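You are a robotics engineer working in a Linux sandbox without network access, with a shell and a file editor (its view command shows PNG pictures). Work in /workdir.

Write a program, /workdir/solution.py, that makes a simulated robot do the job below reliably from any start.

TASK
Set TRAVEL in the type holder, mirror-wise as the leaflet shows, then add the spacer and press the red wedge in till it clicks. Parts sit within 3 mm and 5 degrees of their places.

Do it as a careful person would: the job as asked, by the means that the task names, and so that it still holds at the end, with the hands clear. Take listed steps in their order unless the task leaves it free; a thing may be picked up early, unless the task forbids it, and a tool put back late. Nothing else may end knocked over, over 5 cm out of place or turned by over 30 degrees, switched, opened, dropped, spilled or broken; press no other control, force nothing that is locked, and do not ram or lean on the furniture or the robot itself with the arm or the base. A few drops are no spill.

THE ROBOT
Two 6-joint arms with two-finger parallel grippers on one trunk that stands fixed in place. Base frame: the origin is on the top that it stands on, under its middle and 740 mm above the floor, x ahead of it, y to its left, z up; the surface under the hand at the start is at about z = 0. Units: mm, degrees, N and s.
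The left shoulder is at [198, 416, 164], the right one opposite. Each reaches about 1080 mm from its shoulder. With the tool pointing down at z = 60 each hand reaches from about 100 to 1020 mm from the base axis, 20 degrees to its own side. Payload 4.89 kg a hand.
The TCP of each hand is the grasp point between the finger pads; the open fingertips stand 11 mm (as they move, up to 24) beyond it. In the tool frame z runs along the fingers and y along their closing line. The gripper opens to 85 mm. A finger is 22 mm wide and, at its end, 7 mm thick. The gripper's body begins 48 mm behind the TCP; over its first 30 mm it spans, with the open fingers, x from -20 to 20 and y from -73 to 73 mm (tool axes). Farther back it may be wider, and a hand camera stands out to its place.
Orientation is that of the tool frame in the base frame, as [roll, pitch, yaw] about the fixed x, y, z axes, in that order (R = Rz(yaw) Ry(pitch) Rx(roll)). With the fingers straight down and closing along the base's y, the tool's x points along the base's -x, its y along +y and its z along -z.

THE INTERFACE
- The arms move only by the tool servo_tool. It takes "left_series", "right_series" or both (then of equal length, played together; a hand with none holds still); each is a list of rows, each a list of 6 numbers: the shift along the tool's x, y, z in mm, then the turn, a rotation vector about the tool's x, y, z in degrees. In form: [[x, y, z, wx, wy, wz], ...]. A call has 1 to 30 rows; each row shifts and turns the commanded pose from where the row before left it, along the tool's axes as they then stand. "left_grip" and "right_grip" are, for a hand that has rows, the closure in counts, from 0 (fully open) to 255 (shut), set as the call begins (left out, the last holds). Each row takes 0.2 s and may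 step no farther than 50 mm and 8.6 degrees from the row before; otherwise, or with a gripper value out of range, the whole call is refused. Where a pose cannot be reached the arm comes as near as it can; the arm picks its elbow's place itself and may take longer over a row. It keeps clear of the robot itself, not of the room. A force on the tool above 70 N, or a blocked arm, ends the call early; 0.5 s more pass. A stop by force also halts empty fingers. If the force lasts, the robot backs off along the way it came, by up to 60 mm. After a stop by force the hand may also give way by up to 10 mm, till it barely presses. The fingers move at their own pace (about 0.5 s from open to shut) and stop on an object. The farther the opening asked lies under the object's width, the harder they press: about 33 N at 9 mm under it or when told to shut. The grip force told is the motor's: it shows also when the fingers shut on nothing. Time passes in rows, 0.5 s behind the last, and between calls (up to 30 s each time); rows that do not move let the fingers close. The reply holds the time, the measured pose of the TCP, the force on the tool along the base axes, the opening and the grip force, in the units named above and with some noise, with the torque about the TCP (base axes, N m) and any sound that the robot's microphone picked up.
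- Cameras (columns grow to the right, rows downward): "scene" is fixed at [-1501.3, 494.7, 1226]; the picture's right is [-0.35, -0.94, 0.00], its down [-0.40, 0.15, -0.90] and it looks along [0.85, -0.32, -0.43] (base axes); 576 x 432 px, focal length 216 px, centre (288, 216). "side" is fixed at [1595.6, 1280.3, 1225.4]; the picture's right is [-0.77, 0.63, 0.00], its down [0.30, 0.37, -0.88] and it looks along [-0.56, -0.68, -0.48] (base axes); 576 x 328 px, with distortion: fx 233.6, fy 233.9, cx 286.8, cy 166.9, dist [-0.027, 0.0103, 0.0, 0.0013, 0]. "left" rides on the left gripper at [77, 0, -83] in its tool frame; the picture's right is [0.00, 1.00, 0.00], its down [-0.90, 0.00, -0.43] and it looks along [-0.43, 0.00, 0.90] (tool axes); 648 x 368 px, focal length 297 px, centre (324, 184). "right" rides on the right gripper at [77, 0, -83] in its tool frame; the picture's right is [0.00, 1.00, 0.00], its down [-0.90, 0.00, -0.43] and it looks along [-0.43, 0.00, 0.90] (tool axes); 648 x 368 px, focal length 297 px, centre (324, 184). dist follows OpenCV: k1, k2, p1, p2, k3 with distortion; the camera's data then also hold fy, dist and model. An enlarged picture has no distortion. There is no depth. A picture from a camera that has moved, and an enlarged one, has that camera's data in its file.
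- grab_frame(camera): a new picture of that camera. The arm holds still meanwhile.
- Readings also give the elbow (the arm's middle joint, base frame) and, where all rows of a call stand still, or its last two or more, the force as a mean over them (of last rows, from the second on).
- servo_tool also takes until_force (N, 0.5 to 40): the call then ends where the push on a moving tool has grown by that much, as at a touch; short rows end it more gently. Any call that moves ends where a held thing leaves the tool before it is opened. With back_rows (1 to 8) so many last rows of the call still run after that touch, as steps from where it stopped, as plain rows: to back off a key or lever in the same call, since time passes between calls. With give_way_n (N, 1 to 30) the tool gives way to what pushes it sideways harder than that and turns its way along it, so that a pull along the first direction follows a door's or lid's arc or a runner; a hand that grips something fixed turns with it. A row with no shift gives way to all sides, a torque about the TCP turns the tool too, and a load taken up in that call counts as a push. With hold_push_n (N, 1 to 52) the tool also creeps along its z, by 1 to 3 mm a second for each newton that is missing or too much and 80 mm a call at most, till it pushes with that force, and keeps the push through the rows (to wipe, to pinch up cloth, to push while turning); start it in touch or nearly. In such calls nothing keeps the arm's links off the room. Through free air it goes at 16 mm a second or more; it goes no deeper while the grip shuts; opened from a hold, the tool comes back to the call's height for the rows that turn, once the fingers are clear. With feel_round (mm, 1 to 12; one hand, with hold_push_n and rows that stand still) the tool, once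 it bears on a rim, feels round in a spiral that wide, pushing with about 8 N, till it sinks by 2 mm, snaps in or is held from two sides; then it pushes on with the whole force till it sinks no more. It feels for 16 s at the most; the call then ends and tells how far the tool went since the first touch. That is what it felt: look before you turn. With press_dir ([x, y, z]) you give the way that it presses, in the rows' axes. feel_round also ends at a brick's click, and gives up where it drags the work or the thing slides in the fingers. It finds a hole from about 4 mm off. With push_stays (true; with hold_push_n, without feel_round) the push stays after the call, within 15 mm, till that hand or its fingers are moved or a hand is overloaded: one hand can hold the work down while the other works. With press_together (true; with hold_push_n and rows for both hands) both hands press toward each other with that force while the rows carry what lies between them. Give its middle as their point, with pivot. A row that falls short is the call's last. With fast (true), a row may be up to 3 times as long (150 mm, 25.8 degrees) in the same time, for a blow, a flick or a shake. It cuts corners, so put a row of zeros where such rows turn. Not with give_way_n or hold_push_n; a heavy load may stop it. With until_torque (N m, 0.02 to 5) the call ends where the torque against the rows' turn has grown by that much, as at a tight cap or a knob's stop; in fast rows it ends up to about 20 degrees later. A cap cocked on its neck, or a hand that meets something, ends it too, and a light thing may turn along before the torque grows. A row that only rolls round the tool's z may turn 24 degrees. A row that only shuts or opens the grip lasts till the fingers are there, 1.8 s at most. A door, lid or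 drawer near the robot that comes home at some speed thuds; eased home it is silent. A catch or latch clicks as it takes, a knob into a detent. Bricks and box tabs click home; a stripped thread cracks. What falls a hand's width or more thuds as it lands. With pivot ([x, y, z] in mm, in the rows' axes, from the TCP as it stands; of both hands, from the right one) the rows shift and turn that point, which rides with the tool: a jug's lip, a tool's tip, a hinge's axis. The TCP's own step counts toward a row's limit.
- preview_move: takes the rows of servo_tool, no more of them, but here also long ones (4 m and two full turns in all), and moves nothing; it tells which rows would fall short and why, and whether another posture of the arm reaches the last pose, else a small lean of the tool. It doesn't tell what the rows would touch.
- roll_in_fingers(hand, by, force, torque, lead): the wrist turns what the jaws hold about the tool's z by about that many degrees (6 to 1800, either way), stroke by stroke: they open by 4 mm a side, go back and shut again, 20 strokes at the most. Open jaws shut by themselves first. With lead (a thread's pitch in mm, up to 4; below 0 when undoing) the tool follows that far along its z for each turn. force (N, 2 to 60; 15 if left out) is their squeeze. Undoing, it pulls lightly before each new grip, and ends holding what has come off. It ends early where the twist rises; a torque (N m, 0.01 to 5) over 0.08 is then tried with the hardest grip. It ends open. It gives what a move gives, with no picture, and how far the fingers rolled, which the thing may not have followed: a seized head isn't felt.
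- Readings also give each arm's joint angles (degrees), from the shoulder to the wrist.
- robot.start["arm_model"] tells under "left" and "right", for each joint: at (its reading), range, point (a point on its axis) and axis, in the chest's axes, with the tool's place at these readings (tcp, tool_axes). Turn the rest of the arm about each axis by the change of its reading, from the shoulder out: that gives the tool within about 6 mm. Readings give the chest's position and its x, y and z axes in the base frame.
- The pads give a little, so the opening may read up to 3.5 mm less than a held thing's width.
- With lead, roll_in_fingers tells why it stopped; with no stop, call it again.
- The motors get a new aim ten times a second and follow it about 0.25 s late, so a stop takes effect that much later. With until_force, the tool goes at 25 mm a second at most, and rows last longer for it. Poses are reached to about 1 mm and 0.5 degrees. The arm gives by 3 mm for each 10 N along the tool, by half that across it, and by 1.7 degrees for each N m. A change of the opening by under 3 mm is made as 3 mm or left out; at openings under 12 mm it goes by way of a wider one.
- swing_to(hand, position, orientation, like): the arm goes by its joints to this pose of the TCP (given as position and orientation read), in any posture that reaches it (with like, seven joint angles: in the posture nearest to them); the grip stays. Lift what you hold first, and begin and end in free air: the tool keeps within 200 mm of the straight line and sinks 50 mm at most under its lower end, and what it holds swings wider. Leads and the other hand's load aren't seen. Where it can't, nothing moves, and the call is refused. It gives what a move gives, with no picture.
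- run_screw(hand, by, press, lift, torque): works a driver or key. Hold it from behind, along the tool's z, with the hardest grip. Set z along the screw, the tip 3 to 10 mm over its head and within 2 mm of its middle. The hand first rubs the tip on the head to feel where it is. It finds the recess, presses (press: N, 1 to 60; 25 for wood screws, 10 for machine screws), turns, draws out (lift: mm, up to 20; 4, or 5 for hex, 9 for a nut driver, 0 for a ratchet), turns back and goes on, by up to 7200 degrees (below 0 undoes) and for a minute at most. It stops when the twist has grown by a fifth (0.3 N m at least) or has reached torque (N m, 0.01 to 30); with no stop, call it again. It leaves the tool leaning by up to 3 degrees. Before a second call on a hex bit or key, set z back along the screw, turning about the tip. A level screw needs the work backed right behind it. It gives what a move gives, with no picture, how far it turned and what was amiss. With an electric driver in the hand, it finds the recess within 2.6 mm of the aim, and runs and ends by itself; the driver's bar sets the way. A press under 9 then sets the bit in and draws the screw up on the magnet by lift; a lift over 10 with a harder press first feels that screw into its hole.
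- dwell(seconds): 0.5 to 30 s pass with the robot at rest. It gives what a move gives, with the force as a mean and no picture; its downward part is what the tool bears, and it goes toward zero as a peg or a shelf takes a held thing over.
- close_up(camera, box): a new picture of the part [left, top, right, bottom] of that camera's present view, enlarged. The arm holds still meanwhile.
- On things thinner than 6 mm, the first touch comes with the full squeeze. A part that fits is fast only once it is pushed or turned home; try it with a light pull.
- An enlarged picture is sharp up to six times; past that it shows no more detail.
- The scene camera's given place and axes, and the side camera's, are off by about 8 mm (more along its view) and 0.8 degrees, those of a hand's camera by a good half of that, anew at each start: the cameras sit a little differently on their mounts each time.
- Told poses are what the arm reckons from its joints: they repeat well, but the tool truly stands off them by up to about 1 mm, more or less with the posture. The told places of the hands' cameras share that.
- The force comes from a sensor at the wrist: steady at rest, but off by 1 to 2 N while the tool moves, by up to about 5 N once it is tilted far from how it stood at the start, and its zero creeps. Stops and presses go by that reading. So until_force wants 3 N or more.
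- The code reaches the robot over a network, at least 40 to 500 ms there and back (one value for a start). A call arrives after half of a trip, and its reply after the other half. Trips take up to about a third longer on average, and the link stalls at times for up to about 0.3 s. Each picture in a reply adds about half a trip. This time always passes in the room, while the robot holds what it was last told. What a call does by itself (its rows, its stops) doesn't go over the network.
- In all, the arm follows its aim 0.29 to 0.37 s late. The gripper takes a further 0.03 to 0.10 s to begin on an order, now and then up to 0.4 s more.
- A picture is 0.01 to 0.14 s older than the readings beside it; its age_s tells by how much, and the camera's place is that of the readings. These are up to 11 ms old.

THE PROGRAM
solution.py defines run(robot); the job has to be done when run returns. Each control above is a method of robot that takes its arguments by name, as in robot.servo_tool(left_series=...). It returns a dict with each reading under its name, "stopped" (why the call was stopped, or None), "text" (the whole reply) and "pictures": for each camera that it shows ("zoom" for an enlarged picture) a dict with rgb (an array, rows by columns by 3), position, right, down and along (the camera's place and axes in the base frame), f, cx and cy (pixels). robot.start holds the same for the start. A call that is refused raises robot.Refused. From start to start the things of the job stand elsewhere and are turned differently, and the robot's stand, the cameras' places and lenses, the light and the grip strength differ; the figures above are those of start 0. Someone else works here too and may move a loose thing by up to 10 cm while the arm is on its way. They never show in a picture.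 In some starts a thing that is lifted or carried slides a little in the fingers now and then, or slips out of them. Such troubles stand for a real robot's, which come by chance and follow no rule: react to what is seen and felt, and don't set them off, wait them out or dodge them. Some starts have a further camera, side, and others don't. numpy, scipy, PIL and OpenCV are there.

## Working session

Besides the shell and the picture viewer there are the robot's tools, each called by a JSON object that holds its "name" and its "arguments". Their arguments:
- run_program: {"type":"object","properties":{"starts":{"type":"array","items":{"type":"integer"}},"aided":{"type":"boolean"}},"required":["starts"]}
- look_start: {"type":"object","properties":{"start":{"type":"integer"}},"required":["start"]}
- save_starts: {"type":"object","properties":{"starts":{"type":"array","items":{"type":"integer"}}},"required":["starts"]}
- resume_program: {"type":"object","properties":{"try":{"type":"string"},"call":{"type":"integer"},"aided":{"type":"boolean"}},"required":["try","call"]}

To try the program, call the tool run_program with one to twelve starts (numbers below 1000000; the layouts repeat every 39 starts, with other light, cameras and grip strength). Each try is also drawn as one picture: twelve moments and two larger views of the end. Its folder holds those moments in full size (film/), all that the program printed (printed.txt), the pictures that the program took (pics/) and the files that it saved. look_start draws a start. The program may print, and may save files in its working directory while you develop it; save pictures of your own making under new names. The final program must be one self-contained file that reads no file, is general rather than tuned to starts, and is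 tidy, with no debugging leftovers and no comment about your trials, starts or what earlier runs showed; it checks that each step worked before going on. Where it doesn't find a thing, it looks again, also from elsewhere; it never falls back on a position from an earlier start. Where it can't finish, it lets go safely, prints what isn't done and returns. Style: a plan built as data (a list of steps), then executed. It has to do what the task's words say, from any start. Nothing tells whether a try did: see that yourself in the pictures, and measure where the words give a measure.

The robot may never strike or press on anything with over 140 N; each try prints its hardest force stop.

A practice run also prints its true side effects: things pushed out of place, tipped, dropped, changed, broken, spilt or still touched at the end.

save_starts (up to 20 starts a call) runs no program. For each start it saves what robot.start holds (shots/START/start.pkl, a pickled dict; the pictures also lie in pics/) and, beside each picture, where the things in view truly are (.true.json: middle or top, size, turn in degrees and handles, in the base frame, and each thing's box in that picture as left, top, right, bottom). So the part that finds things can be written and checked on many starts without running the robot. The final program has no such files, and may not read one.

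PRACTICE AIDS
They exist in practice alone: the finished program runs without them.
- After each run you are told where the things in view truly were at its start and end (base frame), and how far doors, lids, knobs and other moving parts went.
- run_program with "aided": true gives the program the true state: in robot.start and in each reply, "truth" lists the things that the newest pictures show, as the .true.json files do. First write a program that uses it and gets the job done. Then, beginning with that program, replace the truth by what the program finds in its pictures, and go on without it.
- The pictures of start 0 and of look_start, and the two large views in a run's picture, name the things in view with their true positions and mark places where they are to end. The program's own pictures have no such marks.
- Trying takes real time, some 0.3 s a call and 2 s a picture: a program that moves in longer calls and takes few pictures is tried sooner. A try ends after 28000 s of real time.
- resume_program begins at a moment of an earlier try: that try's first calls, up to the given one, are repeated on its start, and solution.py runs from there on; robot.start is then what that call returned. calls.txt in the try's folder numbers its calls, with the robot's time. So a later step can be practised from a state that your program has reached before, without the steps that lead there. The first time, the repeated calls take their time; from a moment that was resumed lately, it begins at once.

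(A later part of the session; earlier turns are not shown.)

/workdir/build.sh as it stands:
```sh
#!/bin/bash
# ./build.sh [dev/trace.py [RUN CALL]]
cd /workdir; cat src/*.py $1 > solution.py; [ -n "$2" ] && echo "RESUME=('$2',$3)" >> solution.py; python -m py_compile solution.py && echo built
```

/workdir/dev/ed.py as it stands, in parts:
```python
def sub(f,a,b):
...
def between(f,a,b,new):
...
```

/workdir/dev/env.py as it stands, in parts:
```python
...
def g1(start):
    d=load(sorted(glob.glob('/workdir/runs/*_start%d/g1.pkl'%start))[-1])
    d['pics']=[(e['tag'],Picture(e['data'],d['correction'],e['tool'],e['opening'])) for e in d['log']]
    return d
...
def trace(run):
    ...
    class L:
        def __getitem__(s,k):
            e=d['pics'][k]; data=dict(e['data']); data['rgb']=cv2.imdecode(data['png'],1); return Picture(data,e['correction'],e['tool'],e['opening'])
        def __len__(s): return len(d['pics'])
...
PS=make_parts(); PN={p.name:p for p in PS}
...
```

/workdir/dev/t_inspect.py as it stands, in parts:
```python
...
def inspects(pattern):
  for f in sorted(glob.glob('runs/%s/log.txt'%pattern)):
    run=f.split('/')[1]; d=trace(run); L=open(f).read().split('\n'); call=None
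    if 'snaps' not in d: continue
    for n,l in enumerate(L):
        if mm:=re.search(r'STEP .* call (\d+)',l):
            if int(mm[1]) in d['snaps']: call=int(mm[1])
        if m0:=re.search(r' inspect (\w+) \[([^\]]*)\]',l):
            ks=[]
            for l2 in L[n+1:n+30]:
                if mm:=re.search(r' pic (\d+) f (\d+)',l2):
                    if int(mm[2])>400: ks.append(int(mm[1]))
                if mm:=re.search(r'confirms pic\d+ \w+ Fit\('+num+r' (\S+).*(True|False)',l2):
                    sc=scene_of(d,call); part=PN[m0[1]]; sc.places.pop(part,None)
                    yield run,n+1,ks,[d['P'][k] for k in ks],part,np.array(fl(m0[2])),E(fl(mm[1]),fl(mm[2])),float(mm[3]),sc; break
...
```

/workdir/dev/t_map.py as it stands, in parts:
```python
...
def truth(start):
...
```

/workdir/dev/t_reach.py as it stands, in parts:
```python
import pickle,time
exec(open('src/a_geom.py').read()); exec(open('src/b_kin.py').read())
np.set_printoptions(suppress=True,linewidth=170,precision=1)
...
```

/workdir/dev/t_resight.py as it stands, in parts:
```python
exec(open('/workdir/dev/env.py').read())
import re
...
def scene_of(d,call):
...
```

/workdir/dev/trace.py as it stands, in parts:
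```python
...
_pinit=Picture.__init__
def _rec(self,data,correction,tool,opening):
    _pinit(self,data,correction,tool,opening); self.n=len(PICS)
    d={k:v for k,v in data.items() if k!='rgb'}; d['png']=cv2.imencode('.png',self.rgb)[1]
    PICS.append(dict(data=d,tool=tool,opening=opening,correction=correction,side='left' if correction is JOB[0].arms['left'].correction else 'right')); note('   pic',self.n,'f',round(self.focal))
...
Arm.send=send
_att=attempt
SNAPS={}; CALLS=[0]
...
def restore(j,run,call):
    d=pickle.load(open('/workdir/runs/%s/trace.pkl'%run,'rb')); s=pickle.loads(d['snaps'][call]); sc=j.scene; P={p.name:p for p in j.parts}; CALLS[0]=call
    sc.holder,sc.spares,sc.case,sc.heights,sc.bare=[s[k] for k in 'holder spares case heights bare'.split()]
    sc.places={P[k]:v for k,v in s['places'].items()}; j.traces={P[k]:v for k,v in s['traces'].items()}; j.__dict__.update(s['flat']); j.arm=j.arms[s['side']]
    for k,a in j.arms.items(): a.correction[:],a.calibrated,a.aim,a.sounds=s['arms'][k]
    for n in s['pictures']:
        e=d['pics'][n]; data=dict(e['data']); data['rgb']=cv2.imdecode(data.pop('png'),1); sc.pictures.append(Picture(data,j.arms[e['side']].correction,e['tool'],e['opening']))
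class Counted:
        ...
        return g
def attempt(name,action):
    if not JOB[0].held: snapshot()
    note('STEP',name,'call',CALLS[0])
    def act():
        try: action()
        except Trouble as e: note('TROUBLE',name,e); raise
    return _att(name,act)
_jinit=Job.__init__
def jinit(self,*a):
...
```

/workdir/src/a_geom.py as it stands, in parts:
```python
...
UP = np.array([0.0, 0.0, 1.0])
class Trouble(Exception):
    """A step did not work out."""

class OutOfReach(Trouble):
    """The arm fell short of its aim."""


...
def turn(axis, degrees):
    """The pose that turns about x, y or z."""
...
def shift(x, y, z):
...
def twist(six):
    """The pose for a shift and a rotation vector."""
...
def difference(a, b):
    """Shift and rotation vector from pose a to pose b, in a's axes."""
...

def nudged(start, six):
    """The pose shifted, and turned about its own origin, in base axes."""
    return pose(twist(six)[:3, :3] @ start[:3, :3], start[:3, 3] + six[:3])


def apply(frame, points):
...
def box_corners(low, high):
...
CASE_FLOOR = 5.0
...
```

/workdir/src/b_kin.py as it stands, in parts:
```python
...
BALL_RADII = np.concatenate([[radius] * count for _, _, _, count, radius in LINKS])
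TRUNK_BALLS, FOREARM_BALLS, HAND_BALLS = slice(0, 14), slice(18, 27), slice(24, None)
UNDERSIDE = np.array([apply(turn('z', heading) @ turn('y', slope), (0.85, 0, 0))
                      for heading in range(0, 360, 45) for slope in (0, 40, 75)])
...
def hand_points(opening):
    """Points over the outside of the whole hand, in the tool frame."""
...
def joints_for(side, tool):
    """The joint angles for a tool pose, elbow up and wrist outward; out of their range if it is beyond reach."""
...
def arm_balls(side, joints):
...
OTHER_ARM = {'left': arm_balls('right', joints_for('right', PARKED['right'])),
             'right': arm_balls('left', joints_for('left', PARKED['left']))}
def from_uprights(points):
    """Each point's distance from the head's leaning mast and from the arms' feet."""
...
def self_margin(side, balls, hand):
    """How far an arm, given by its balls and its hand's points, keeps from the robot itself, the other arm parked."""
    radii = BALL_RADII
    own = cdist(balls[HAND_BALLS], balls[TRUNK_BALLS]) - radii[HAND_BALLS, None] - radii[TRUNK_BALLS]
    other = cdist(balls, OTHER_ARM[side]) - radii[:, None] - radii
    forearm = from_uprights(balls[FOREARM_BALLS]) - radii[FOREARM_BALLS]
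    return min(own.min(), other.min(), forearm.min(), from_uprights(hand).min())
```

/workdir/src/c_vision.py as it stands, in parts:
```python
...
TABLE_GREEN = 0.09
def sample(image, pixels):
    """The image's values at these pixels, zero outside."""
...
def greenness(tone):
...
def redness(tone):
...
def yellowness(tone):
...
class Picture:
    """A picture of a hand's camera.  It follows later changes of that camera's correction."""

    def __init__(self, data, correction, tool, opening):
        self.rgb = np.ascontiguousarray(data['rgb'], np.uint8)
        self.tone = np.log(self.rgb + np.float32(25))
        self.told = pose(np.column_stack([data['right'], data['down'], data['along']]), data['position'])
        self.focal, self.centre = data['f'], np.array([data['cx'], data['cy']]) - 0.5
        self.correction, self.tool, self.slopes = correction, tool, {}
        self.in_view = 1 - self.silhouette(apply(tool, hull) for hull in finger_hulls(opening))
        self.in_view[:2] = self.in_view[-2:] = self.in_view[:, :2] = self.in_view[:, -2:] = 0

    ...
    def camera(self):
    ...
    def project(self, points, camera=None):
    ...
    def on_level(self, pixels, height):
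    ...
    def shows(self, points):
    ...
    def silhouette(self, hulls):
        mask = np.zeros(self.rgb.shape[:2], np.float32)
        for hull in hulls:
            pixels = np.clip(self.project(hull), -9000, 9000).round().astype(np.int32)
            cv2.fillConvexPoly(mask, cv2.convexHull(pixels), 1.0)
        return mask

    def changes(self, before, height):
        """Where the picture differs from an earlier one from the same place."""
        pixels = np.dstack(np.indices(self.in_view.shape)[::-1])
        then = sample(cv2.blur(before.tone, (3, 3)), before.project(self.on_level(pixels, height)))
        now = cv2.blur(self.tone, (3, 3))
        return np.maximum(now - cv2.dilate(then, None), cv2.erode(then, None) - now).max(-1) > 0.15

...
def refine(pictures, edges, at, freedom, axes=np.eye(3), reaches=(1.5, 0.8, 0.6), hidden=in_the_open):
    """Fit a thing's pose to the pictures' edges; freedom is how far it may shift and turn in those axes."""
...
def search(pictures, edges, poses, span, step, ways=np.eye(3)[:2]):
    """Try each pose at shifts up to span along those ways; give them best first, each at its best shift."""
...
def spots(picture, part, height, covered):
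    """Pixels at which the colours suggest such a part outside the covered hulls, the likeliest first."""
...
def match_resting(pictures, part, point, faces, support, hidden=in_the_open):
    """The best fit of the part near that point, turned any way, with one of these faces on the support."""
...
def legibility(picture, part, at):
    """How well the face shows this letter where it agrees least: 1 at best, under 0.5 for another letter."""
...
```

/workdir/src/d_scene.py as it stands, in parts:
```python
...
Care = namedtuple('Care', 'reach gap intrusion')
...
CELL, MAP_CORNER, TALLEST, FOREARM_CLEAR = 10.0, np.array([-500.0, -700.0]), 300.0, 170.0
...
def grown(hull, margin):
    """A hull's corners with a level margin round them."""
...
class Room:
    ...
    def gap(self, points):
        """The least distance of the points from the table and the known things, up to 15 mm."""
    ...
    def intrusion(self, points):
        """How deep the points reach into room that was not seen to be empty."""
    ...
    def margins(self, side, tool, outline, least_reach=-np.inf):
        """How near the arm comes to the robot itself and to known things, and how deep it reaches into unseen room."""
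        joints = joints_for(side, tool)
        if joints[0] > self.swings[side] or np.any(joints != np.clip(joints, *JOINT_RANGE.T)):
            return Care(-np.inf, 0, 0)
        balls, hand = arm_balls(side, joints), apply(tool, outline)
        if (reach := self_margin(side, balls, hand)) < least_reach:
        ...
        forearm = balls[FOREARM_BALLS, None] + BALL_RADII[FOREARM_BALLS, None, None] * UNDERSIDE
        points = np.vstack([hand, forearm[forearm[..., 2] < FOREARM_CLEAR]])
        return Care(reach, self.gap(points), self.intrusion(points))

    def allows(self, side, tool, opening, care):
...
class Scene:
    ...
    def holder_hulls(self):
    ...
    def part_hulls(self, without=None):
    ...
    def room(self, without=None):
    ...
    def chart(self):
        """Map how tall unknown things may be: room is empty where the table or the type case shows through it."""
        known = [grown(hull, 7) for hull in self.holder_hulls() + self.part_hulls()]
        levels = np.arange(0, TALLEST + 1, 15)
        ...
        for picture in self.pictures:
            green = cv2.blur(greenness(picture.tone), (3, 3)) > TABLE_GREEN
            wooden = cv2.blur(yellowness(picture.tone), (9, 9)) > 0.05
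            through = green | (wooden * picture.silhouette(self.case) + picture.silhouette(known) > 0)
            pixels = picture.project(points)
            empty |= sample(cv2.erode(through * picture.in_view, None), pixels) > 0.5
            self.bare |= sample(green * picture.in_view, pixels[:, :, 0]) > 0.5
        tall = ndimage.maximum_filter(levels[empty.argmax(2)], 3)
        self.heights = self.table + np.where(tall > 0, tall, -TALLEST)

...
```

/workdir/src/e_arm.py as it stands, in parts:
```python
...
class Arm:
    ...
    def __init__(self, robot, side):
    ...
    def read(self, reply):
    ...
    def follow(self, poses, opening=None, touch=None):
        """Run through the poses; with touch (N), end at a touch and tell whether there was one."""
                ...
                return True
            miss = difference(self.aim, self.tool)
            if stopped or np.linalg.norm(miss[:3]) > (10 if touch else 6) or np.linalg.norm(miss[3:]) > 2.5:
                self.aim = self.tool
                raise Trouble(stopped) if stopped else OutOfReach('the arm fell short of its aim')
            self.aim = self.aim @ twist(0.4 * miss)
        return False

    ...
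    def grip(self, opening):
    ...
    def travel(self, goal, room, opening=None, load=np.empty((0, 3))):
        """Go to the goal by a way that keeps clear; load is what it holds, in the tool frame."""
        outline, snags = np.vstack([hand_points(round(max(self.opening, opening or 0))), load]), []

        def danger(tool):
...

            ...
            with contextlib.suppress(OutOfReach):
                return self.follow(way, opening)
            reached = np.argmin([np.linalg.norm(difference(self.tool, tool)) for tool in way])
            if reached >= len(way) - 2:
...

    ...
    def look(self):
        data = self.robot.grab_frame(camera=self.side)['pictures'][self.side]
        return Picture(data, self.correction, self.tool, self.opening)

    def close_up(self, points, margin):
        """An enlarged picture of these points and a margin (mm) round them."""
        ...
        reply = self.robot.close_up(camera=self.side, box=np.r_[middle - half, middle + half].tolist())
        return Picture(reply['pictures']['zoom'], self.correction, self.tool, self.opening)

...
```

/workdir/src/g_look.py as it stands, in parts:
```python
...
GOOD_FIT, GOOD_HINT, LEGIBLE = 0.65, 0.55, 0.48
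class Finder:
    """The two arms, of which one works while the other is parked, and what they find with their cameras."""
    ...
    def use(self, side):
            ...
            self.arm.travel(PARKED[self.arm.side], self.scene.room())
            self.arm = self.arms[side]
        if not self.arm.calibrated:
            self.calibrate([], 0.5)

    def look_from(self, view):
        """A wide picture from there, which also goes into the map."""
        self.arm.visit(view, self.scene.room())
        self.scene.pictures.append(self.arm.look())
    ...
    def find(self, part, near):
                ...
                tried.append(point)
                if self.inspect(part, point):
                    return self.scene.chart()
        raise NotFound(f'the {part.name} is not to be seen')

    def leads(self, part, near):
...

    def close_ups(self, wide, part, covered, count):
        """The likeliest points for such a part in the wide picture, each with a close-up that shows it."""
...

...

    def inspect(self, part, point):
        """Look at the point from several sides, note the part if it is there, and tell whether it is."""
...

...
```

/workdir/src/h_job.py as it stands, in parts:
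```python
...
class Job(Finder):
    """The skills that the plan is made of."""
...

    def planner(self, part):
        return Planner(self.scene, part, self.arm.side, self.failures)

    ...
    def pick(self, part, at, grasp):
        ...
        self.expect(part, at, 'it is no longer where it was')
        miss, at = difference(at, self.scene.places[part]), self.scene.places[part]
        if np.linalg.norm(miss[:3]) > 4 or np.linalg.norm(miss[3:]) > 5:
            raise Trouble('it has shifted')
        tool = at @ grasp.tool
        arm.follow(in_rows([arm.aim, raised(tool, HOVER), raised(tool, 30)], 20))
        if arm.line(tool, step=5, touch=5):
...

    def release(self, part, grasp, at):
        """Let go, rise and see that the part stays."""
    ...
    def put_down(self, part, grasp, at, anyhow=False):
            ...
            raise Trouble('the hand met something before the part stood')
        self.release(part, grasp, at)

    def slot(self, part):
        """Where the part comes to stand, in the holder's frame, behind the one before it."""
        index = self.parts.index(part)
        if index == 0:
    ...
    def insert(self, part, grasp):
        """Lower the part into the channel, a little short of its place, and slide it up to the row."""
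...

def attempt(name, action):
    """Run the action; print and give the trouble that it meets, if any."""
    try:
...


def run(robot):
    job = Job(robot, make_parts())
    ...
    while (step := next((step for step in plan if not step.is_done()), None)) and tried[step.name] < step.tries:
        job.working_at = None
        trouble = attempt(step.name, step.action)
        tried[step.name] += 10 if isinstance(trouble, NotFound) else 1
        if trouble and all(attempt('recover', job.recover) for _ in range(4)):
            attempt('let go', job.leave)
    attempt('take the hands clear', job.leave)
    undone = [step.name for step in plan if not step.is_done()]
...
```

View /tmp/m0.png

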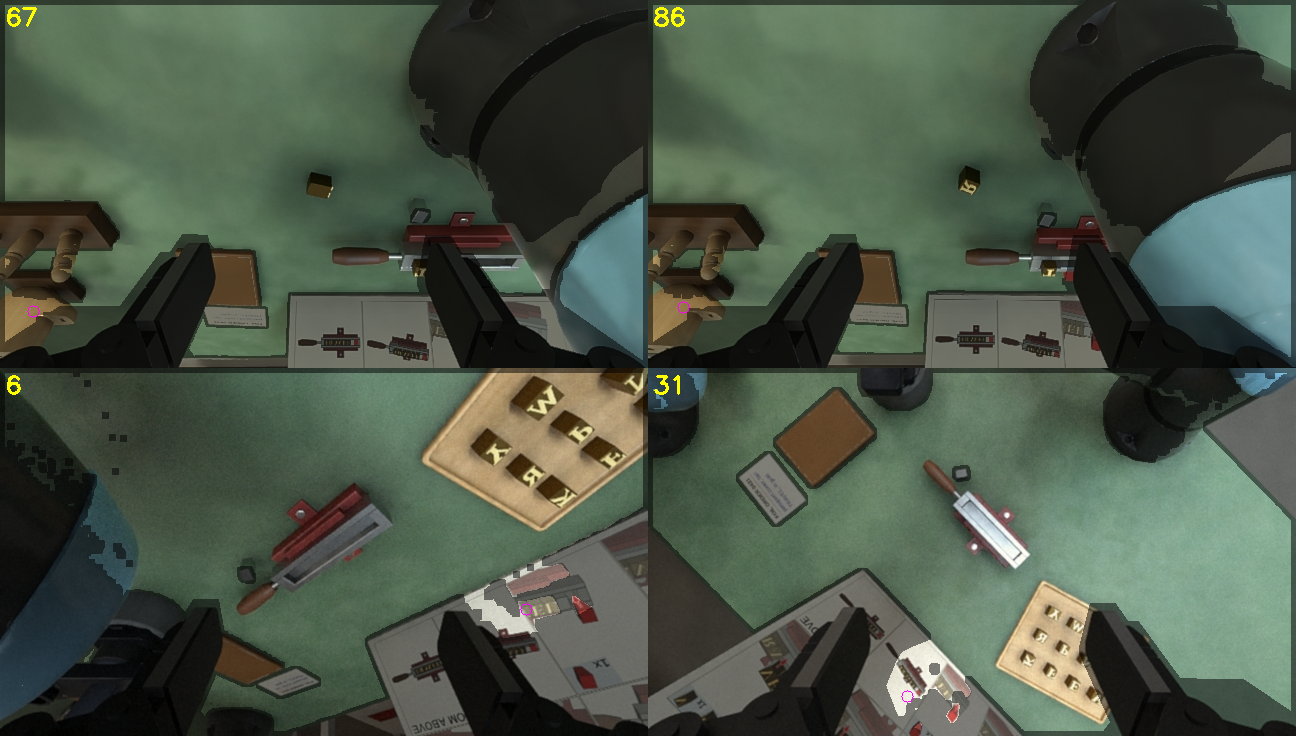

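```bash
cd /workdir && cat > /tmp/a.py <<'EOF'
exec(open('/workdir/dev/t_map.py').read().split("if __name__=='__main__':\n  for")[0])
for f in sorted(glob.glob('runs/02[2458]*/trace.pkl')):
    run=f.split('/')[1]; d=trace(run); T=truth(int(run.split('start')[1]))
    case=[t for t in T if t['name']=='type case']; leaf=[t for t in T if 'leaflet' in t['name'] and 'foil stamp' in t['name']]
    rows={'table':[],'case':[],'cap':[]}
    for n in range(min(len(d['P']),40)):
        p=d['P'][n]
        if p.focal>400 or d['pics'][n]['side']!='left': continue
        t=cv2.blur(p.tone,(3,3))
        if case:
            C=shift(*case[0]['centre'][:2],5)@turn('z',case[0]['yaw'])
            pts=apply(C,[(x,y,0) for x in np.r_[-88:89:8] for y in (-68,-21,21,68)]); pts=pts[p.shows(pts)]
            if len(pts)>40: rows['case'].append(np.median(sample(t,p.project(pts)),0))
        g=(greenness(t)>.09)&(p.in_view>0); 
        rows['table'].append(np.median(t[g&(redness(t)>-.4)],0))
        blue=g&(t[...,2]>t[...,1]-.03)&(t[...,2]>4.9)
        if blue.sum()>3000: rows['cap'].append(np.median(t[blue],0))
    out=run
    for k,v in rows.items():
        if v: v=np.array(v); out+='  %s y %.2f..%.2f g %.2f..%.2f r %.2f'%(k,yellowness(v).min(),yellowness(v).max(),greenness(v).min(),greenness(v).max(),np.median(redness(v)))
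    print(out)
EOF
python /tmp/a.py
```

```text
022_start0  table y -0.10..-0.01 g 0.12..0.14 r -0.20  cap y -0.11..-0.09 g 0.12..0.14 r -0.25
022_start1  table y -0.02..0.04 g 0.15..0.17 r -0.19  case y 0.15..0.26 g 0.01..0.06 r 0.10
022_start13  table y -0.03..0.01 g 0.12..0.15 r -0.19  cap y -0.07..-0.06 g 0.09..0.10 r -0.18
022_start3  table y -0.02..0.05 g 0.13..0.16 r -0.19
024_start0  table y -0.10..-0.01 g 0.12..0.16 r -0.20  cap y -0.11..-0.09 g 0.12..0.14 r -0.24
024_start10  table y -0.08..0.00 g 0.13..0.15 r -0.18  cap y -0.09..-0.07 g 0.10..0.12 r -0.21
024_start13  table y -0.03..0.01 g 0.12..0.15 r -0.19  cap y -0.07..-0.06 g 0.09..0.10 r -0.18
024_start24  table y -0.06..0.04 g 0.13..0.16 r -0.20  cap y -0.11..-0.08 g 0.12..0.13 r -0.23
024_start35
024_start7  table y -0.04..0.06 g 0.16..0.18 r -0.20
025_start1  table y -0.02..0.04 g 0.15..0.17 r -0.19  case y 0.15..0.28 g 0.01..0.07 r 0.09
025_start10  table y -0.08..0.00 g 0.13..0.15 r -0.19  cap y -0.09..-0.08 g 0.10..0.12 r -0.21
025_start19  table y -0.04..0.06 g 0.13..0.16 r -0.19  case y 0.17..0.29 g 0.01..0.05 r 0.10  cap y -0.12..-0.10 g 0.11..0.13 r -0.24
025_start23  table y -0.07..0.00 g 0.13..0.16 r -0.20  case y 0.12..0.20 g 0.01..0.04 r 0.06  cap y -0.13..-0.10 g 0.13..0.14 r -0.26
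025_start24  table y -0.06..0.04 g 0.13..0.16 r -0.20  cap y -0.11..-0.09 g 0.12..0.13 r -0.23
025_start27  table y -0.07..0.02 g 0.14..0.17 r -0.22  case y 0.11..0.20 g 0.02..0.05 r 0.06  cap y -0.20..-0.11 g 0.12..0.15 r -0.27
025_start32  table y -0.06..-0.01 g 0.13..0.15 r -0.20  case y 0.13..0.25 g 0.00..0.05 r 0.10  cap y -0.11..-0.09 g 0.12..0.14 r -0.24
025_start35  table y 0.04..0.10 g 0.17..0.19 r -0.19  case y 0.25..0.57 g 0.03..0.13 r 0.12
028_start1  table y -0.02..0.04 g 0.14..0.18 r -0.19  case y 0.15..0.28 g 0.01..0.06 r 0.11
028_start19  table y -0.06..0.07 g 0.13..0.16 r -0.18  case y 0.17..0.28 g 0.00..0.06 r 0.10  cap y -0.12..-0.10 g 0.12..0.13 r -0.24
028_start23  table y -0.07..-0.00 g 0.14..0.16 r -0.21  case y 0.12..0.19 g 0.01..0.05 r 0.06  cap y -0.12..-0.10 g 0.13..0.14 r -0.26
028_start24  table y -0.06..0.04 g 0.13..0.16 r -0.20  cap y -0.11..-0.09 g 0.12..0.13 r -0.23
028_start27  table y -0.07..0.01 g 0.14..0.16 r -0.22  case y 0.11..0.20 g 0.02..0.05 r 0.06  cap y -0.20..-0.10 g 0.11..0.15 r -0.27
028_start35  table y 0.04..0.09 g 0.17..0.19 r -0.19  case y 0.25..0.46 g 0.02..0.10 r 0.13
```

```bash
cd /workdir && cat > /tmp/a.py <<'EOF'
exec(open('/workdir/dev/t_map.py').read().split("if __name__=='__main__':\n  for")[0])
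import re
ims=[]
for run in '028_start24 028_start35'.split():
    d=trace(run); L=open('runs/%s/log.txt'%run).read().split('\n')
    call=sorted(d['snaps'])[1]; sc=scene_of(d,call); sc2=scene_of(d,sorted(d['snaps'])[2])
    for l in L:
        if mm:=re.search(r'read_letters pic(\d+)',l):
            p=d['P'][int(mm[1])]; im=p.rgb.copy()
            px=spots(p,PS[0],24*.7,sc.holder_hulls()); print(run,mm[1],len(px))
            for k,q in enumerate(px): cv2.circle(im,tuple(q.astype(int)),3,(255,0,255),-1); cv2.putText(im,str(k),tuple(q.astype(int)+4),0,.4,(255,255,255),1)
            for h in sc2.spares: cv2.circle(im,tuple(p.project(h.mean(0)).astype(int)),9,(0,255,255),1)
            ims.append(im)
m(ims[:4],2)
EOF
python /tmp/a.py; grep -n "read_letters" -A12 runs/028_start24/log.txt | head -40 | cut -c1-150
```

```text
028_start24 12 27
028_start35 12 21
028_start35 31 32
115:  33.2 read_letters pic12
116-  33.8    pic 13 f 1783
117-  34.9    pic 14 f 1781
118-  36.0    pic 15 f 1783
119-  37.5    pic 16 f 1783
120-  38.6    pic 17 f 1783
121-  41.5    pic 18 f 1783
122-  42.4    pic 19 f 1783
123-  44.6    pic 20 f 1783
124-  45.7    pic 21 f 1783
125-  46.5    pic 22 f 1781
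126-  46.8    hints pic12 spacer -> [[0.90,[326.12 223.77  10.07]],[0.34,[410.43 183.64  14.1 ]]]
127-  47.4    pic 23 f 1783
```

View /tmp/m0.png

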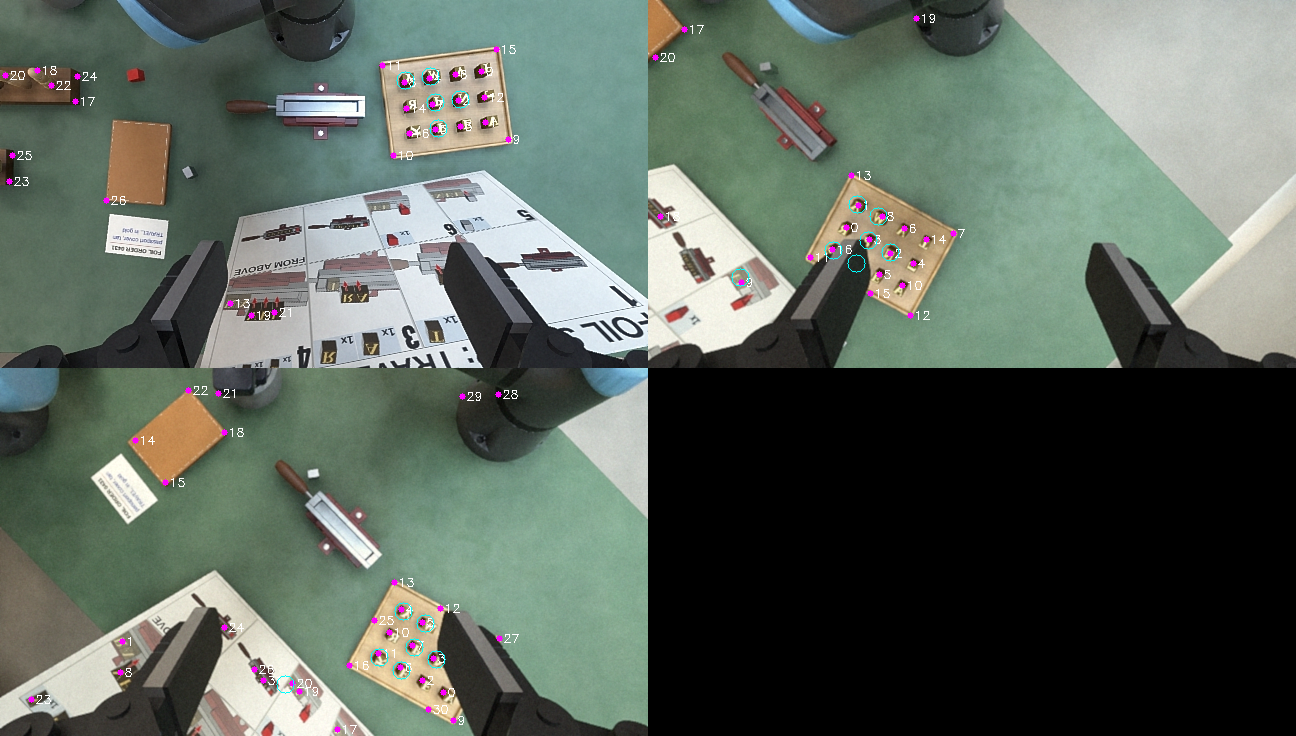

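```bash
cd /workdir && cp -r src /tmp/src_before && cat > /tmp/e.py <<'EOF'
import sys; sys.path.insert(0,'dev')
from ed import *
sub('src/a_geom.py','''class OutOfReach(Trouble):
    """The arm fell short of its aim."""
''','''class Hindered(Trouble):
    """Something kept the arm from its aim, and would do so again."""


class OutOfReach(Hindered):
    """The arm fell short of its aim."""
''')
sub('src/b_kin.py','''    forearm = from_uprights(balls[FOREARM_BALLS]) - radii[FOREARM_BALLS]
    return min(own.min(), other.min(), forearm.min(), from_uprights(hand).min())
''','''    fingers = cdist(hand, np.vstack([balls[TRUNK_BALLS], OTHER_ARM[side][TRUNK_BALLS]])) - np.tile(radii[TRUNK_BALLS], 2)
    forearm = from_uprights(balls[FOREARM_BALLS]) - radii[FOREARM_BALLS]
    return min(own.min(), other.min(), fingers.min(), forearm.min(), from_uprights(hand).min())
''')
sub('src/b_kin.py','''TRUNK_BALLS, FOREARM_BALLS, HAND_BALLS = slice(0, 14), slice(18, 27), slice(24, None)
''','''TRUNK_BALLS, FOREARM_BALLS, HAND_BALLS, LIMB_BALLS = slice(0, 14), slice(18, 27), slice(24, None), slice(0, 27)
''')
sub('src/c_vision.py','''    def __init__(self, data, correction, tool, opening):''','''    def __init__(self, data, side, correction, tool, opening):''')
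sub('src/c_vision.py','''        self.correction, self.tool, self.slopes = correction, tool, {}
''','''        self.side, self.correction, self.tool, self.slopes = side, correction, tool, {}
''')
sub('src/c_vision.py','''        mask = np.zeros(self.rgb.shape[:2], np.float32)
        for hull in hulls:
            pixels = np.clip(self.project(hull), -9000, 9000).round().astype(np.int32)
            cv2.fillConvexPoly(mask, cv2.convexHull(pixels), 1.0)
        return mask
''','''        mask, camera = np.zeros(self.rgb.shape[:2], np.float32), self.camera
        for hull in hulls:
            if ((hull - camera[:3, 3]) @ camera[:3, 2]).min() > 10:
                cv2.fillConvexPoly(mask, cv2.convexHull(self.project(hull, camera).round().astype(np.int32)), 1.0)
        return mask

    @functools.cached_property
    def past_robot(self):
        """Where the view is not blocked by the fingers or the arms."""
        own = arm_balls(self.side, joints_for(self.side, self.tool))
        balls = apply(np.linalg.inv(self.camera), np.vstack([own[LIMB_BALLS], OTHER_ARM[self.side][LIMB_BALLS]]))
        tangents = np.sqrt(np.maximum((balls ** 2).sum(1) - np.tile(BALL_RADII[LIMB_BALLS], 2) ** 2, 0))
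        rays = np.dstack([(self.pixels() - self.centre) / self.focal, np.ones_like(self.in_view)])
        return self.in_view * (rays / np.linalg.norm(rays, axis=2, keepdims=True) @ balls.T < tangents).all(2)

    @functools.cached_property
    def green(self):
        return cv2.blur(greenness(self.tone), (3, 3)) > TABLE_GREEN

    @functools.cached_property
    def wooden(self):
        """Where the picture has the colour of the type case; the table tells the camera's colour cast."""
        yellow = cv2.blur(yellowness(self.tone), (5, 5))
        return np.float32(yellow > 0.09 + (np.median(yellow[self.green]) if self.green.any() else 0))

    def pixels(self):
        return np.dstack(np.indices(self.in_view.shape)[::-1])
''')
sub('src/c_vision.py','''        pixels = np.dstack(np.indices(self.in_view.shape)[::-1])
        then = sample(cv2.blur(before.tone, (3, 3)), before.project(self.on_level(pixels, height)))
''','''        then = sample(cv2.blur(before.tone, (3, 3)), before.project(self.on_level(self.pixels(), height)))
''')
sub('src/d_scene.py','''            green = cv2.blur(greenness(picture.tone), (3, 3)) > TABLE_GREEN
            wooden = cv2.blur(yellowness(picture.tone), (9, 9)) > 0.05
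            through = green | (wooden * picture.silhouette(self.case) + picture.silhouette(known) > 0)
            pixels = picture.project(points)
            empty |= sample(cv2.erode(through * picture.in_view, None), pixels) > 0.5
            self.bare |= sample(green * picture.in_view, pixels[:, :, 0]) > 0.5
''','''            case = cv2.dilate(picture.wooden, None) * picture.silhouette(self.case)
            through = (picture.green + case + picture.silhouette(known) > 0) * picture.past_robot
            pixels = picture.project(points)
            empty |= sample(cv2.erode(through, np.ones((5, 5))), pixels) > 0.5
            self.bare |= sample(picture.green * picture.past_robot, pixels[:, :, 0]) > 0.5
''')
sub('src/d_scene.py','''        known = [grown(hull, 7) for hull in self.holder_hulls() + self.part_hulls()]''','''        known = [grown(hull, 8) for hull in self.holder_hulls() + self.part_hulls() + self.spares]''')
sub('src/d_scene.py','''        points = np.vstack([hand, forearm[forearm[..., 2] < FOREARM_CLEAR]])
        return Care(reach, self.gap(points), self.intrusion(points))
''','''        forearm = forearm[forearm[..., 2] < FOREARM_CLEAR]
        return Care(reach, self.gap(np.vstack([hand, forearm])), self.intrusion(np.vstack([hand, forearm - 25 * UP])))
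''')
sub('src/e_arm.py','''                raise Trouble(stopped) if stopped else OutOfReach('the arm fell short of its aim')
''','''                if not stopped:
                    raise OutOfReach('the arm fell short of its aim')
                raise Trouble(stopped) if 'held thing' in stopped else Hindered(stopped)
''')
sub('src/e_arm.py','''        outline, snags = np.vstack([hand_points(round(max(self.opening, opening or 0))), load]), []
''','''        outline, snags = np.vstack([hand_points(round(self.opening)), load]), []
        widens = opening is not None and opening > self.opening + 2
''')
sub('src/e_arm.py','''                return self.follow(way, opening)
''','''                self.follow(way, None if widens else opening)
                return self.grip(opening) if widens else None
''')
sub('src/e_arm.py','''Picture(data, self.correction''','''Picture(data, self.side, self.correction''')
sub('src/e_arm.py','''Picture(reply['pictures']['zoom'], self.correction''','''Picture(reply['pictures']['zoom'], self.side, self.correction''')
sub('src/g_look.py','''                if self.inspect(part, point):
                    return self.scene.chart()
''','''                if self.inspect(part, point):
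                    self.read_letters(self.scene.pictures[-1])
                    return self.scene.chart()
''')
between('src/g_look.py','    def close_ups(','    def inspect(','''    def suggested(self, wide, part, covered=()):
        """Points at which the wide picture's colours suggest such a part, the likeliest first."""
        level = self.scene.table + part.height * 0.7
        return wide.on_level(spots(wide, part, level, [*self.scene.holder_hulls(), *self.scene.part_hulls(), *covered]), level)

    def close_ups(self, wide, points):
        """Those of the points that are in full view, each with a close-up that shows it."""
        pictures = []
        for point in points:
            around = point + box_corners((-13, -13, -10), (13, 13, 8))
            if wide.shows(around).all():
                if not any(picture.shows(around).all() for picture in pictures):
                    pictures.append(self.arm.close_up(around, 25))
                yield point, max(pictures, key=lambda picture: picture.shows(around).sum())

    def read_letters(self, wide):
        """Note the letters that stand in the type case."""
        scene, support = self.scene, self.scene.table + CASE_FLOOR
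        in_case = [point for point in self.suggested(wide, self.letters[0])
                   if sample(wide.wooden, wide.project(grown(point[None], 19))).mean() > 0.7]
        for point, picture in self.close_ups(wide, in_case[:20]):
            fits = {part: match_resting([picture], part, point, part.faces[:1], support) for part in self.letters}
            part = max(fits, key=lambda part: legibility(picture, part, fits[part].at))
            others = [hull for hull in scene.spares if np.linalg.norm(hull.mean(0)[:2] - point[:2]) > 14]
            if legibility(picture, part, fits[part].at) > LEGIBLE:
                scene.places.setdefault(part, fits[part].at)
                scene.spares = others
            else:
                part = max(fits, key=lambda part: fits[part].share)
                body = refine([picture], part.body_edges, fits[part].at, (2, 2, 0, 0, 0, 8))
                if body.share < 0.55:
                    continue
                scene.spares = others + [grown(apply(body.at, part.corners), 1.5)]
            scene.case.append(grown(apply(fits[part].at, part.corners), 70))

    def hints(self, wide, part):
        """Points where the colours suggest the part, each with how well its shape fits there, the best first."""
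        scene, hints = self.scene, []
        for point, picture in self.close_ups(wide, self.suggested(wide, part, scene.spares)[:3]):
            fit = match_resting([picture], part, point, part.faces, scene.table, scene.room().hides)
            hints.append((fit.share, apply(fit.at, part.middle) if fit.share > GOOD_HINT else point))
        return sorted(hints, key=lambda hint: -hint[0])

''')
sub('src/h_job.py','''        self.release(part, grasp, at)

    def slot(''','''        self.release(part, grasp, at)
        if is_near(at, self.scene.places[part], 2.5, 3):
            self.scene.places[part] = at

    def slot(''')
sub('src/h_job.py','''        miss, at = difference(at, self.scene.places[part]), self.scene.places[part]
        if np.linalg.norm(miss[:3]) > 4 or np.linalg.norm(miss[3:]) > 5:
            raise Trouble('it has shifted')
        tool = at @ grasp.tool
''','''        if not is_near(at, self.scene.places[part], 4.5, 6):
            raise Trouble('it has shifted')
        at = self.scene.places[part]
        tool = at @ grasp.tool
''')
sub('src/a_geom.py','''def nudged(''','''def is_near(a, b, distance, angle):
    six = difference(a, b)
    return np.linalg.norm(six[:3]) < distance and np.linalg.norm(six[3:]) < angle


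def nudged(''')
sub('src/e_arm.py','''            miss = difference(self.aim, self.tool)
            if stopped or np.linalg.norm(miss[:3]) > (10 if touch else 6) or np.linalg.norm(miss[3:]) > 2.5:
''','''            if stopped or not is_near(self.aim, self.tool, 10 if touch else 6, 2.5):
''')
sub('src/e_arm.py','''twist(0.4 * miss)''','''twist(0.4 * difference(self.aim, self.tool))''')
sub('src/h_job.py','''        arm = self.arm
        if self.working_at is not None:
            self.failures.append((arm.side, self.working_at))
        self.working_at = None
        if self.held:
            part, grasp, taken_from = self.held
            self.disturbed''','''        arm = self.arm
        if self.held:
            part, grasp, taken_from = self.held
            self.disturbed''')
between('src/h_job.py','def attempt(','def run(','')
sub('src/h_job.py','''    def planner(self, part):''','''    def attempt(self, name, action):
        """Run the action; print and give the trouble that it meets, if any, and note at which pose that was."""
        self.working_at = None
        try:
            action()
            return None
        except Trouble as trouble:
            print(f'{name}: {trouble}')
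            if self.working_at is not None:
                self.failures += [(self.arm.side, self.working_at)] * (2 if isinstance(trouble, Hindered) else 1)
            return trouble

    def planner(self, part):''')
sub('src/h_job.py','''        job.working_at = None
        trouble = attempt(step.name, step.action)''','''        trouble = job.attempt(step.name, step.action)''')
sub('src/h_job.py',"all(attempt('recover'","all(job.attempt('recover'")
sub('src/h_job.py',"            attempt('let go'","            job.attempt('let go'")
sub('src/h_job.py',"    attempt('take the hands clear'","    job.attempt('take the hands clear'")
# dev tools
sub('dev/trace.py',"def _rec(self,data,correction,tool,opening):\n    _pinit(self,data,correction,tool,opening)","def _rec(self,data,side,correction,tool,opening):\n    _pinit(self,data,side,correction,tool,opening)")
sub('dev/trace.py',"Picture(data,j.arms","Picture(data,e['side'],j.arms")
sub('dev/trace.py',"_att=attempt","_att=Job.attempt")
sub('dev/trace.py',"def attempt(name,action):","def attempt(self,name,action):")
sub('dev/trace.py',"    return _att(name,act)\n","    return _att(self,name,act)\nJob.attempt=attempt\n")
sub('dev/env.py',"return Picture(data,e['correction']","return Picture(data,e.get('side','left'),e['correction']")
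sub('dev/env.py',"Picture(e['data'],d['correction']","Picture(e['data'],'left',d['correction']")
EOF
python /tmp/e.py && cat > /tmp/a.py <<'EOF'
exec(open('/workdir/dev/t_map.py').read().split("if __name__=='__main__':\n  for")[0])
import re
ims=[]
for f in sorted(glob.glob('runs/02[458]*/trace.pkl')):
    run=f.split('/')[1]
    d=trace(run); L=open('runs/%s/log.txt'%run).read().split('\n')
    if 'snaps' not in d or len(d['snaps'])<3: continue
    F=Finder.__new__(Finder); F.scene=sc=scene_of(d,sorted(d['snaps'])[1]); sc2=scene_of(d,sorted(d['snaps'])[2])
    known=np.array([h.mean(0) for h in sc2.spares+[apply(at,p.corners) for p,at in sc2.places.items() if p.outlines]])
    for l in L:
        if mm:=re.search(r'read_letters pic(\d+)',l):
            wide=d['P'][int(mm[1])]
            pts=F.suggested(wide,PS[0]); w=np.array([sample(wide.wooden, wide.project(grown(point[None], 19))).mean() for point in pts])
            near=cdist(pts[:,:2],known[:,:2]).min(1)<10
            print(run,mm[1],len(known),'letters',np.sort(w[near]).round(2),'others',np.sort(w[~near])[::-1][:5].round(2))
EOF
python /tmp/a.py
```

```text
024_start0 12 12 letters [1. 1. 1. 1. 1. 1. 1. 1. 1. 1. 1. 1.] others [1.   0.5  0.46 0.38 0.38]
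024_start0 37 12 letters [1. 1. 1. 1. 1. 1. 1. 1. 1. 1. 1.] others [0.75 0.75 0.75 0.62 0.51]Traceback (most recent call last):
  File "/tmp/a.py", line 14, in <module>
    near=cdist(pts[:,:2],known[:,:2]).min(1)<10
                         ~~~~~^^^^^^
IndexError: too many indices for array: array is 1-dimensional, but 2 were indexed
```

```bash
cd /workdir && sed -i "s/if 'snaps' not in d or len(d\['snaps'\])<3: continue/if 'snaps' not in d or len(d['snaps'])<4: continue/" /tmp/a.py && python /tmp/a.py; python dev/t_map.py
```

```text
024_start0 12 12 letters [1. 1. 1. 1. 1. 1. 1. 1. 1. 1. 1. 1.] others [1.   0.5  0.46 0.38 0.38]
024_start0 37 12 letters [1. 1. 1. 1. 1. 1. 1. 1. 1. 1. 1.] others [0.75 0.75 0.75 0.62 0.51]
028_start1 5784 []
028_start19 8268 []
028_start23 7439 []
028_start24 7548 []
028_start27 7288 []
028_start35 7715 []
025_start10 6054 []
025_start32 7234 []Traceback (most recent call last):
  File "/tmp/a.py", line 14, in <module>
    near=cdist(pts[:,:2],known[:,:2]).min(1)<10
                         ~~~~~^^^^^^
IndexError: too many indices for array: array is 1-dimensional, but 2 were indexed
```

```bash
cd /workdir && sed -i "s/    for l in L:/    if not len(known): continue\n    for l in L:/" /tmp/a.py && python /tmp/a.py
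```

```text
024_start0 12 12 letters [1. 1. 1. 1. 1. 1. 1. 1. 1. 1. 1. 1.] others [1.   0.5  0.46 0.38 0.38]
024_start0 37 12 letters [1. 1. 1. 1. 1. 1. 1. 1. 1. 1. 1.] others [0.75 0.75 0.75 0.62 0.51]
024_start13 12 13 letters [1. 1. 1. 1. 1. 1. 1. 1. 1. 1. 1.] others [0.5  0.33 0.33 0.25]
024_start13 35 13 letters [0.38 1.   1.   1.   1.   1.   1.   1.   1.   1.   1.   1.   1.  ] others [0.74 0.5  0.49 0.4  0.38]
024_start24 12 11 letters [0.81 0.88 0.95 1.   1.   1.   1.   1.   1.   1.   1.  ] others [1.   1.   0.69 0.62 0.52]
024_start24 71 11 letters [1.] others [1.   0.91 0.75 0.7  0.62]
024_start24 76 11 letters [0.68 0.88 1.   1.   1.   1.  ] others [0.62 0.62 0.5  0.38 0.38]
024_start24 83 11 letters [1. 1.] others [1.   1.   0.89 0.5  0.12]
024_start24 97 11 letters [] others [0.99 0.98 0.71 0.6  0.5 ]
024_start24 103 11 letters [] others [0.62 0.41 0.25 0.25 0.12]
024_start24 107 11 letters [] others [0.62 0.5  0.5  0.42 0.38]
024_start24 113 11 letters [] others [0.5  0.5  0.38 0.25 0.25]
024_start24 129 11 letters [1. 1. 1. 1. 1.] others [1.  1.  0.5 0.5 0.5]
024_start24 138 11 letters [1. 1. 1. 1.] others [1.   1.   1.   0.62 0.52]
024_start24 156 11 letters [1. 1. 1.] others [1.   1.   0.62 0.62 0.5 ]
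024_start7 12 10 letters [1. 1. 1. 1. 1. 1. 1. 1. 1. 1.] others [1. 1. 1. 1. 1.]
025_start1 12 13 letters [1. 1. 1. 1. 1. 1. 1. 1. 1. 1. 1. 1.] others [0.59 0.5  0.38 0.38 0.38]
025_start1 37 13 letters [0.25 0.62 0.88 1.   1.   1.   1.   1.   1.  ] others [0.57 0.5  0.38 0.38 0.38]
025_start10 12 12 letters [1. 1. 1. 1. 1. 1. 1. 1. 1. 1. 1. 1.] others [0.75 0.62 0.62 0.62 0.38]
025_start19 12 12 letters [1. 1. 1. 1. 1. 1. 1. 1. 1. 1. 1. 1.] others [1.   0.9  0.5  0.49 0.47]
025_start23 12 12 letters [0.88 0.93 1.   1.   1.   1.   1.   1.   1.   1.   1.   1.  ] others [0.88 0.62 0.47 0.38 0.38]
025_start24 12 12 letters [0.63 0.75 0.8  1.   1.   1.   1.   1.   1.   1.   1.   1.  ] others [1.   0.62 0.55 0.51 0.5 ]
025_start27 12 12 letters [1. 1. 1. 1. 1. 1. 1. 1. 1. 1. 1. 1.] others [1.   0.94 0.79 0.62 0.62]
025_start32 12 12 letters [1. 1. 1. 1. 1. 1. 1. 1. 1. 1. 1. 1.] others [0.5  0.38 0.38 0.38 0.31]
025_start32 34 12 letters [0.88 1.   1.   1.   1.   1.   1.   1.   1.   1.   1.  ] others [1. 1. 1. 1. 1.]
025_start35 12 12 letters [0.62 0.77 0.88 1.   1.   1.   1.   1.   1.   1.   1.  ] others [0.59 0.47 0.38 0.38 0.38]
025_start35 30 12 letters [0.76 1.   1.   1.   1.   1.   1.   1.   1.  ] others [0.5  0.5  0.43 0.38 0.38]
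028_start1 12 13 letters [0.37 1.   1.   1.   1.   1.   1.   1.   1.   1.   1.   1.   1.  ] others [0.62 0.5  0.38 0.38 0.38]
028_start1 41 13 letters [0.38 0.62 0.82 1.   1.   1.   1.   1.   1.  ] others [0.5  0.38 0.38 0.38 0.38]
028_start19 12 13 letters [1. 1. 1. 1. 1. 1. 1. 1. 1. 1. 1. 1.] others [1.   0.5  0.38 0.38 0.37]
028_start23 12 12 letters [0.38 0.88 1.   1.   1.   1.   1.   1.   1.   1.   1.   1.  ] others [1.   1.   0.62 0.62 0.38]
028_start24 12 11 letters [0.75 0.88 0.94 1.   1.   1.   1.   1.   1.   1.   1.  ] others [1.   1.   0.62 0.56 0.56]
028_start27 12 13 letters [0.38 1.   1.   1.   1.   1.   1.   1.   1.   1.   1.   1.   1.  ] others [1.   0.88 0.73 0.62 0.62]
028_start35 12 13 letters [0.25 0.62 0.88 0.88 1.   1.   1.   1.   1.   1.   1.   1.  ] others [0.48 0.39 0.38 0.38 0.38]
028_start35 31 13 letters [0.75 1.   1.   1.   1.   1.   1.   1.   1.  ] others [0.59 0.5  0.5  0.5  0.46]
```

```bash
cd /workdir && cat > /tmp/a.py <<'EOF'
exec(open('/workdir/dev/t_map.py').read().split("if __name__=='__main__':\n  for")[0])
ims=[]
for run,k in (('028_start23',12),('025_start24',12),('028_start35',12),('028_start27',12)):
    d=trace(run); p=d['P'][k]; sc2=scene_of(d,sorted(d['snaps'])[2]); im=p.rgb.copy(); im[p.wooden<.5]//=2; im[p.past_robot<.5,2]=200
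    for h in sc2.spares: cv2.circle(im,tuple(p.project(h.mean(0)).astype(int)),9,(0,255,255),1)
    ims.append(im)
m(ims,2)
EOF
python /tmp/a.py
```

```text
(no output)
```

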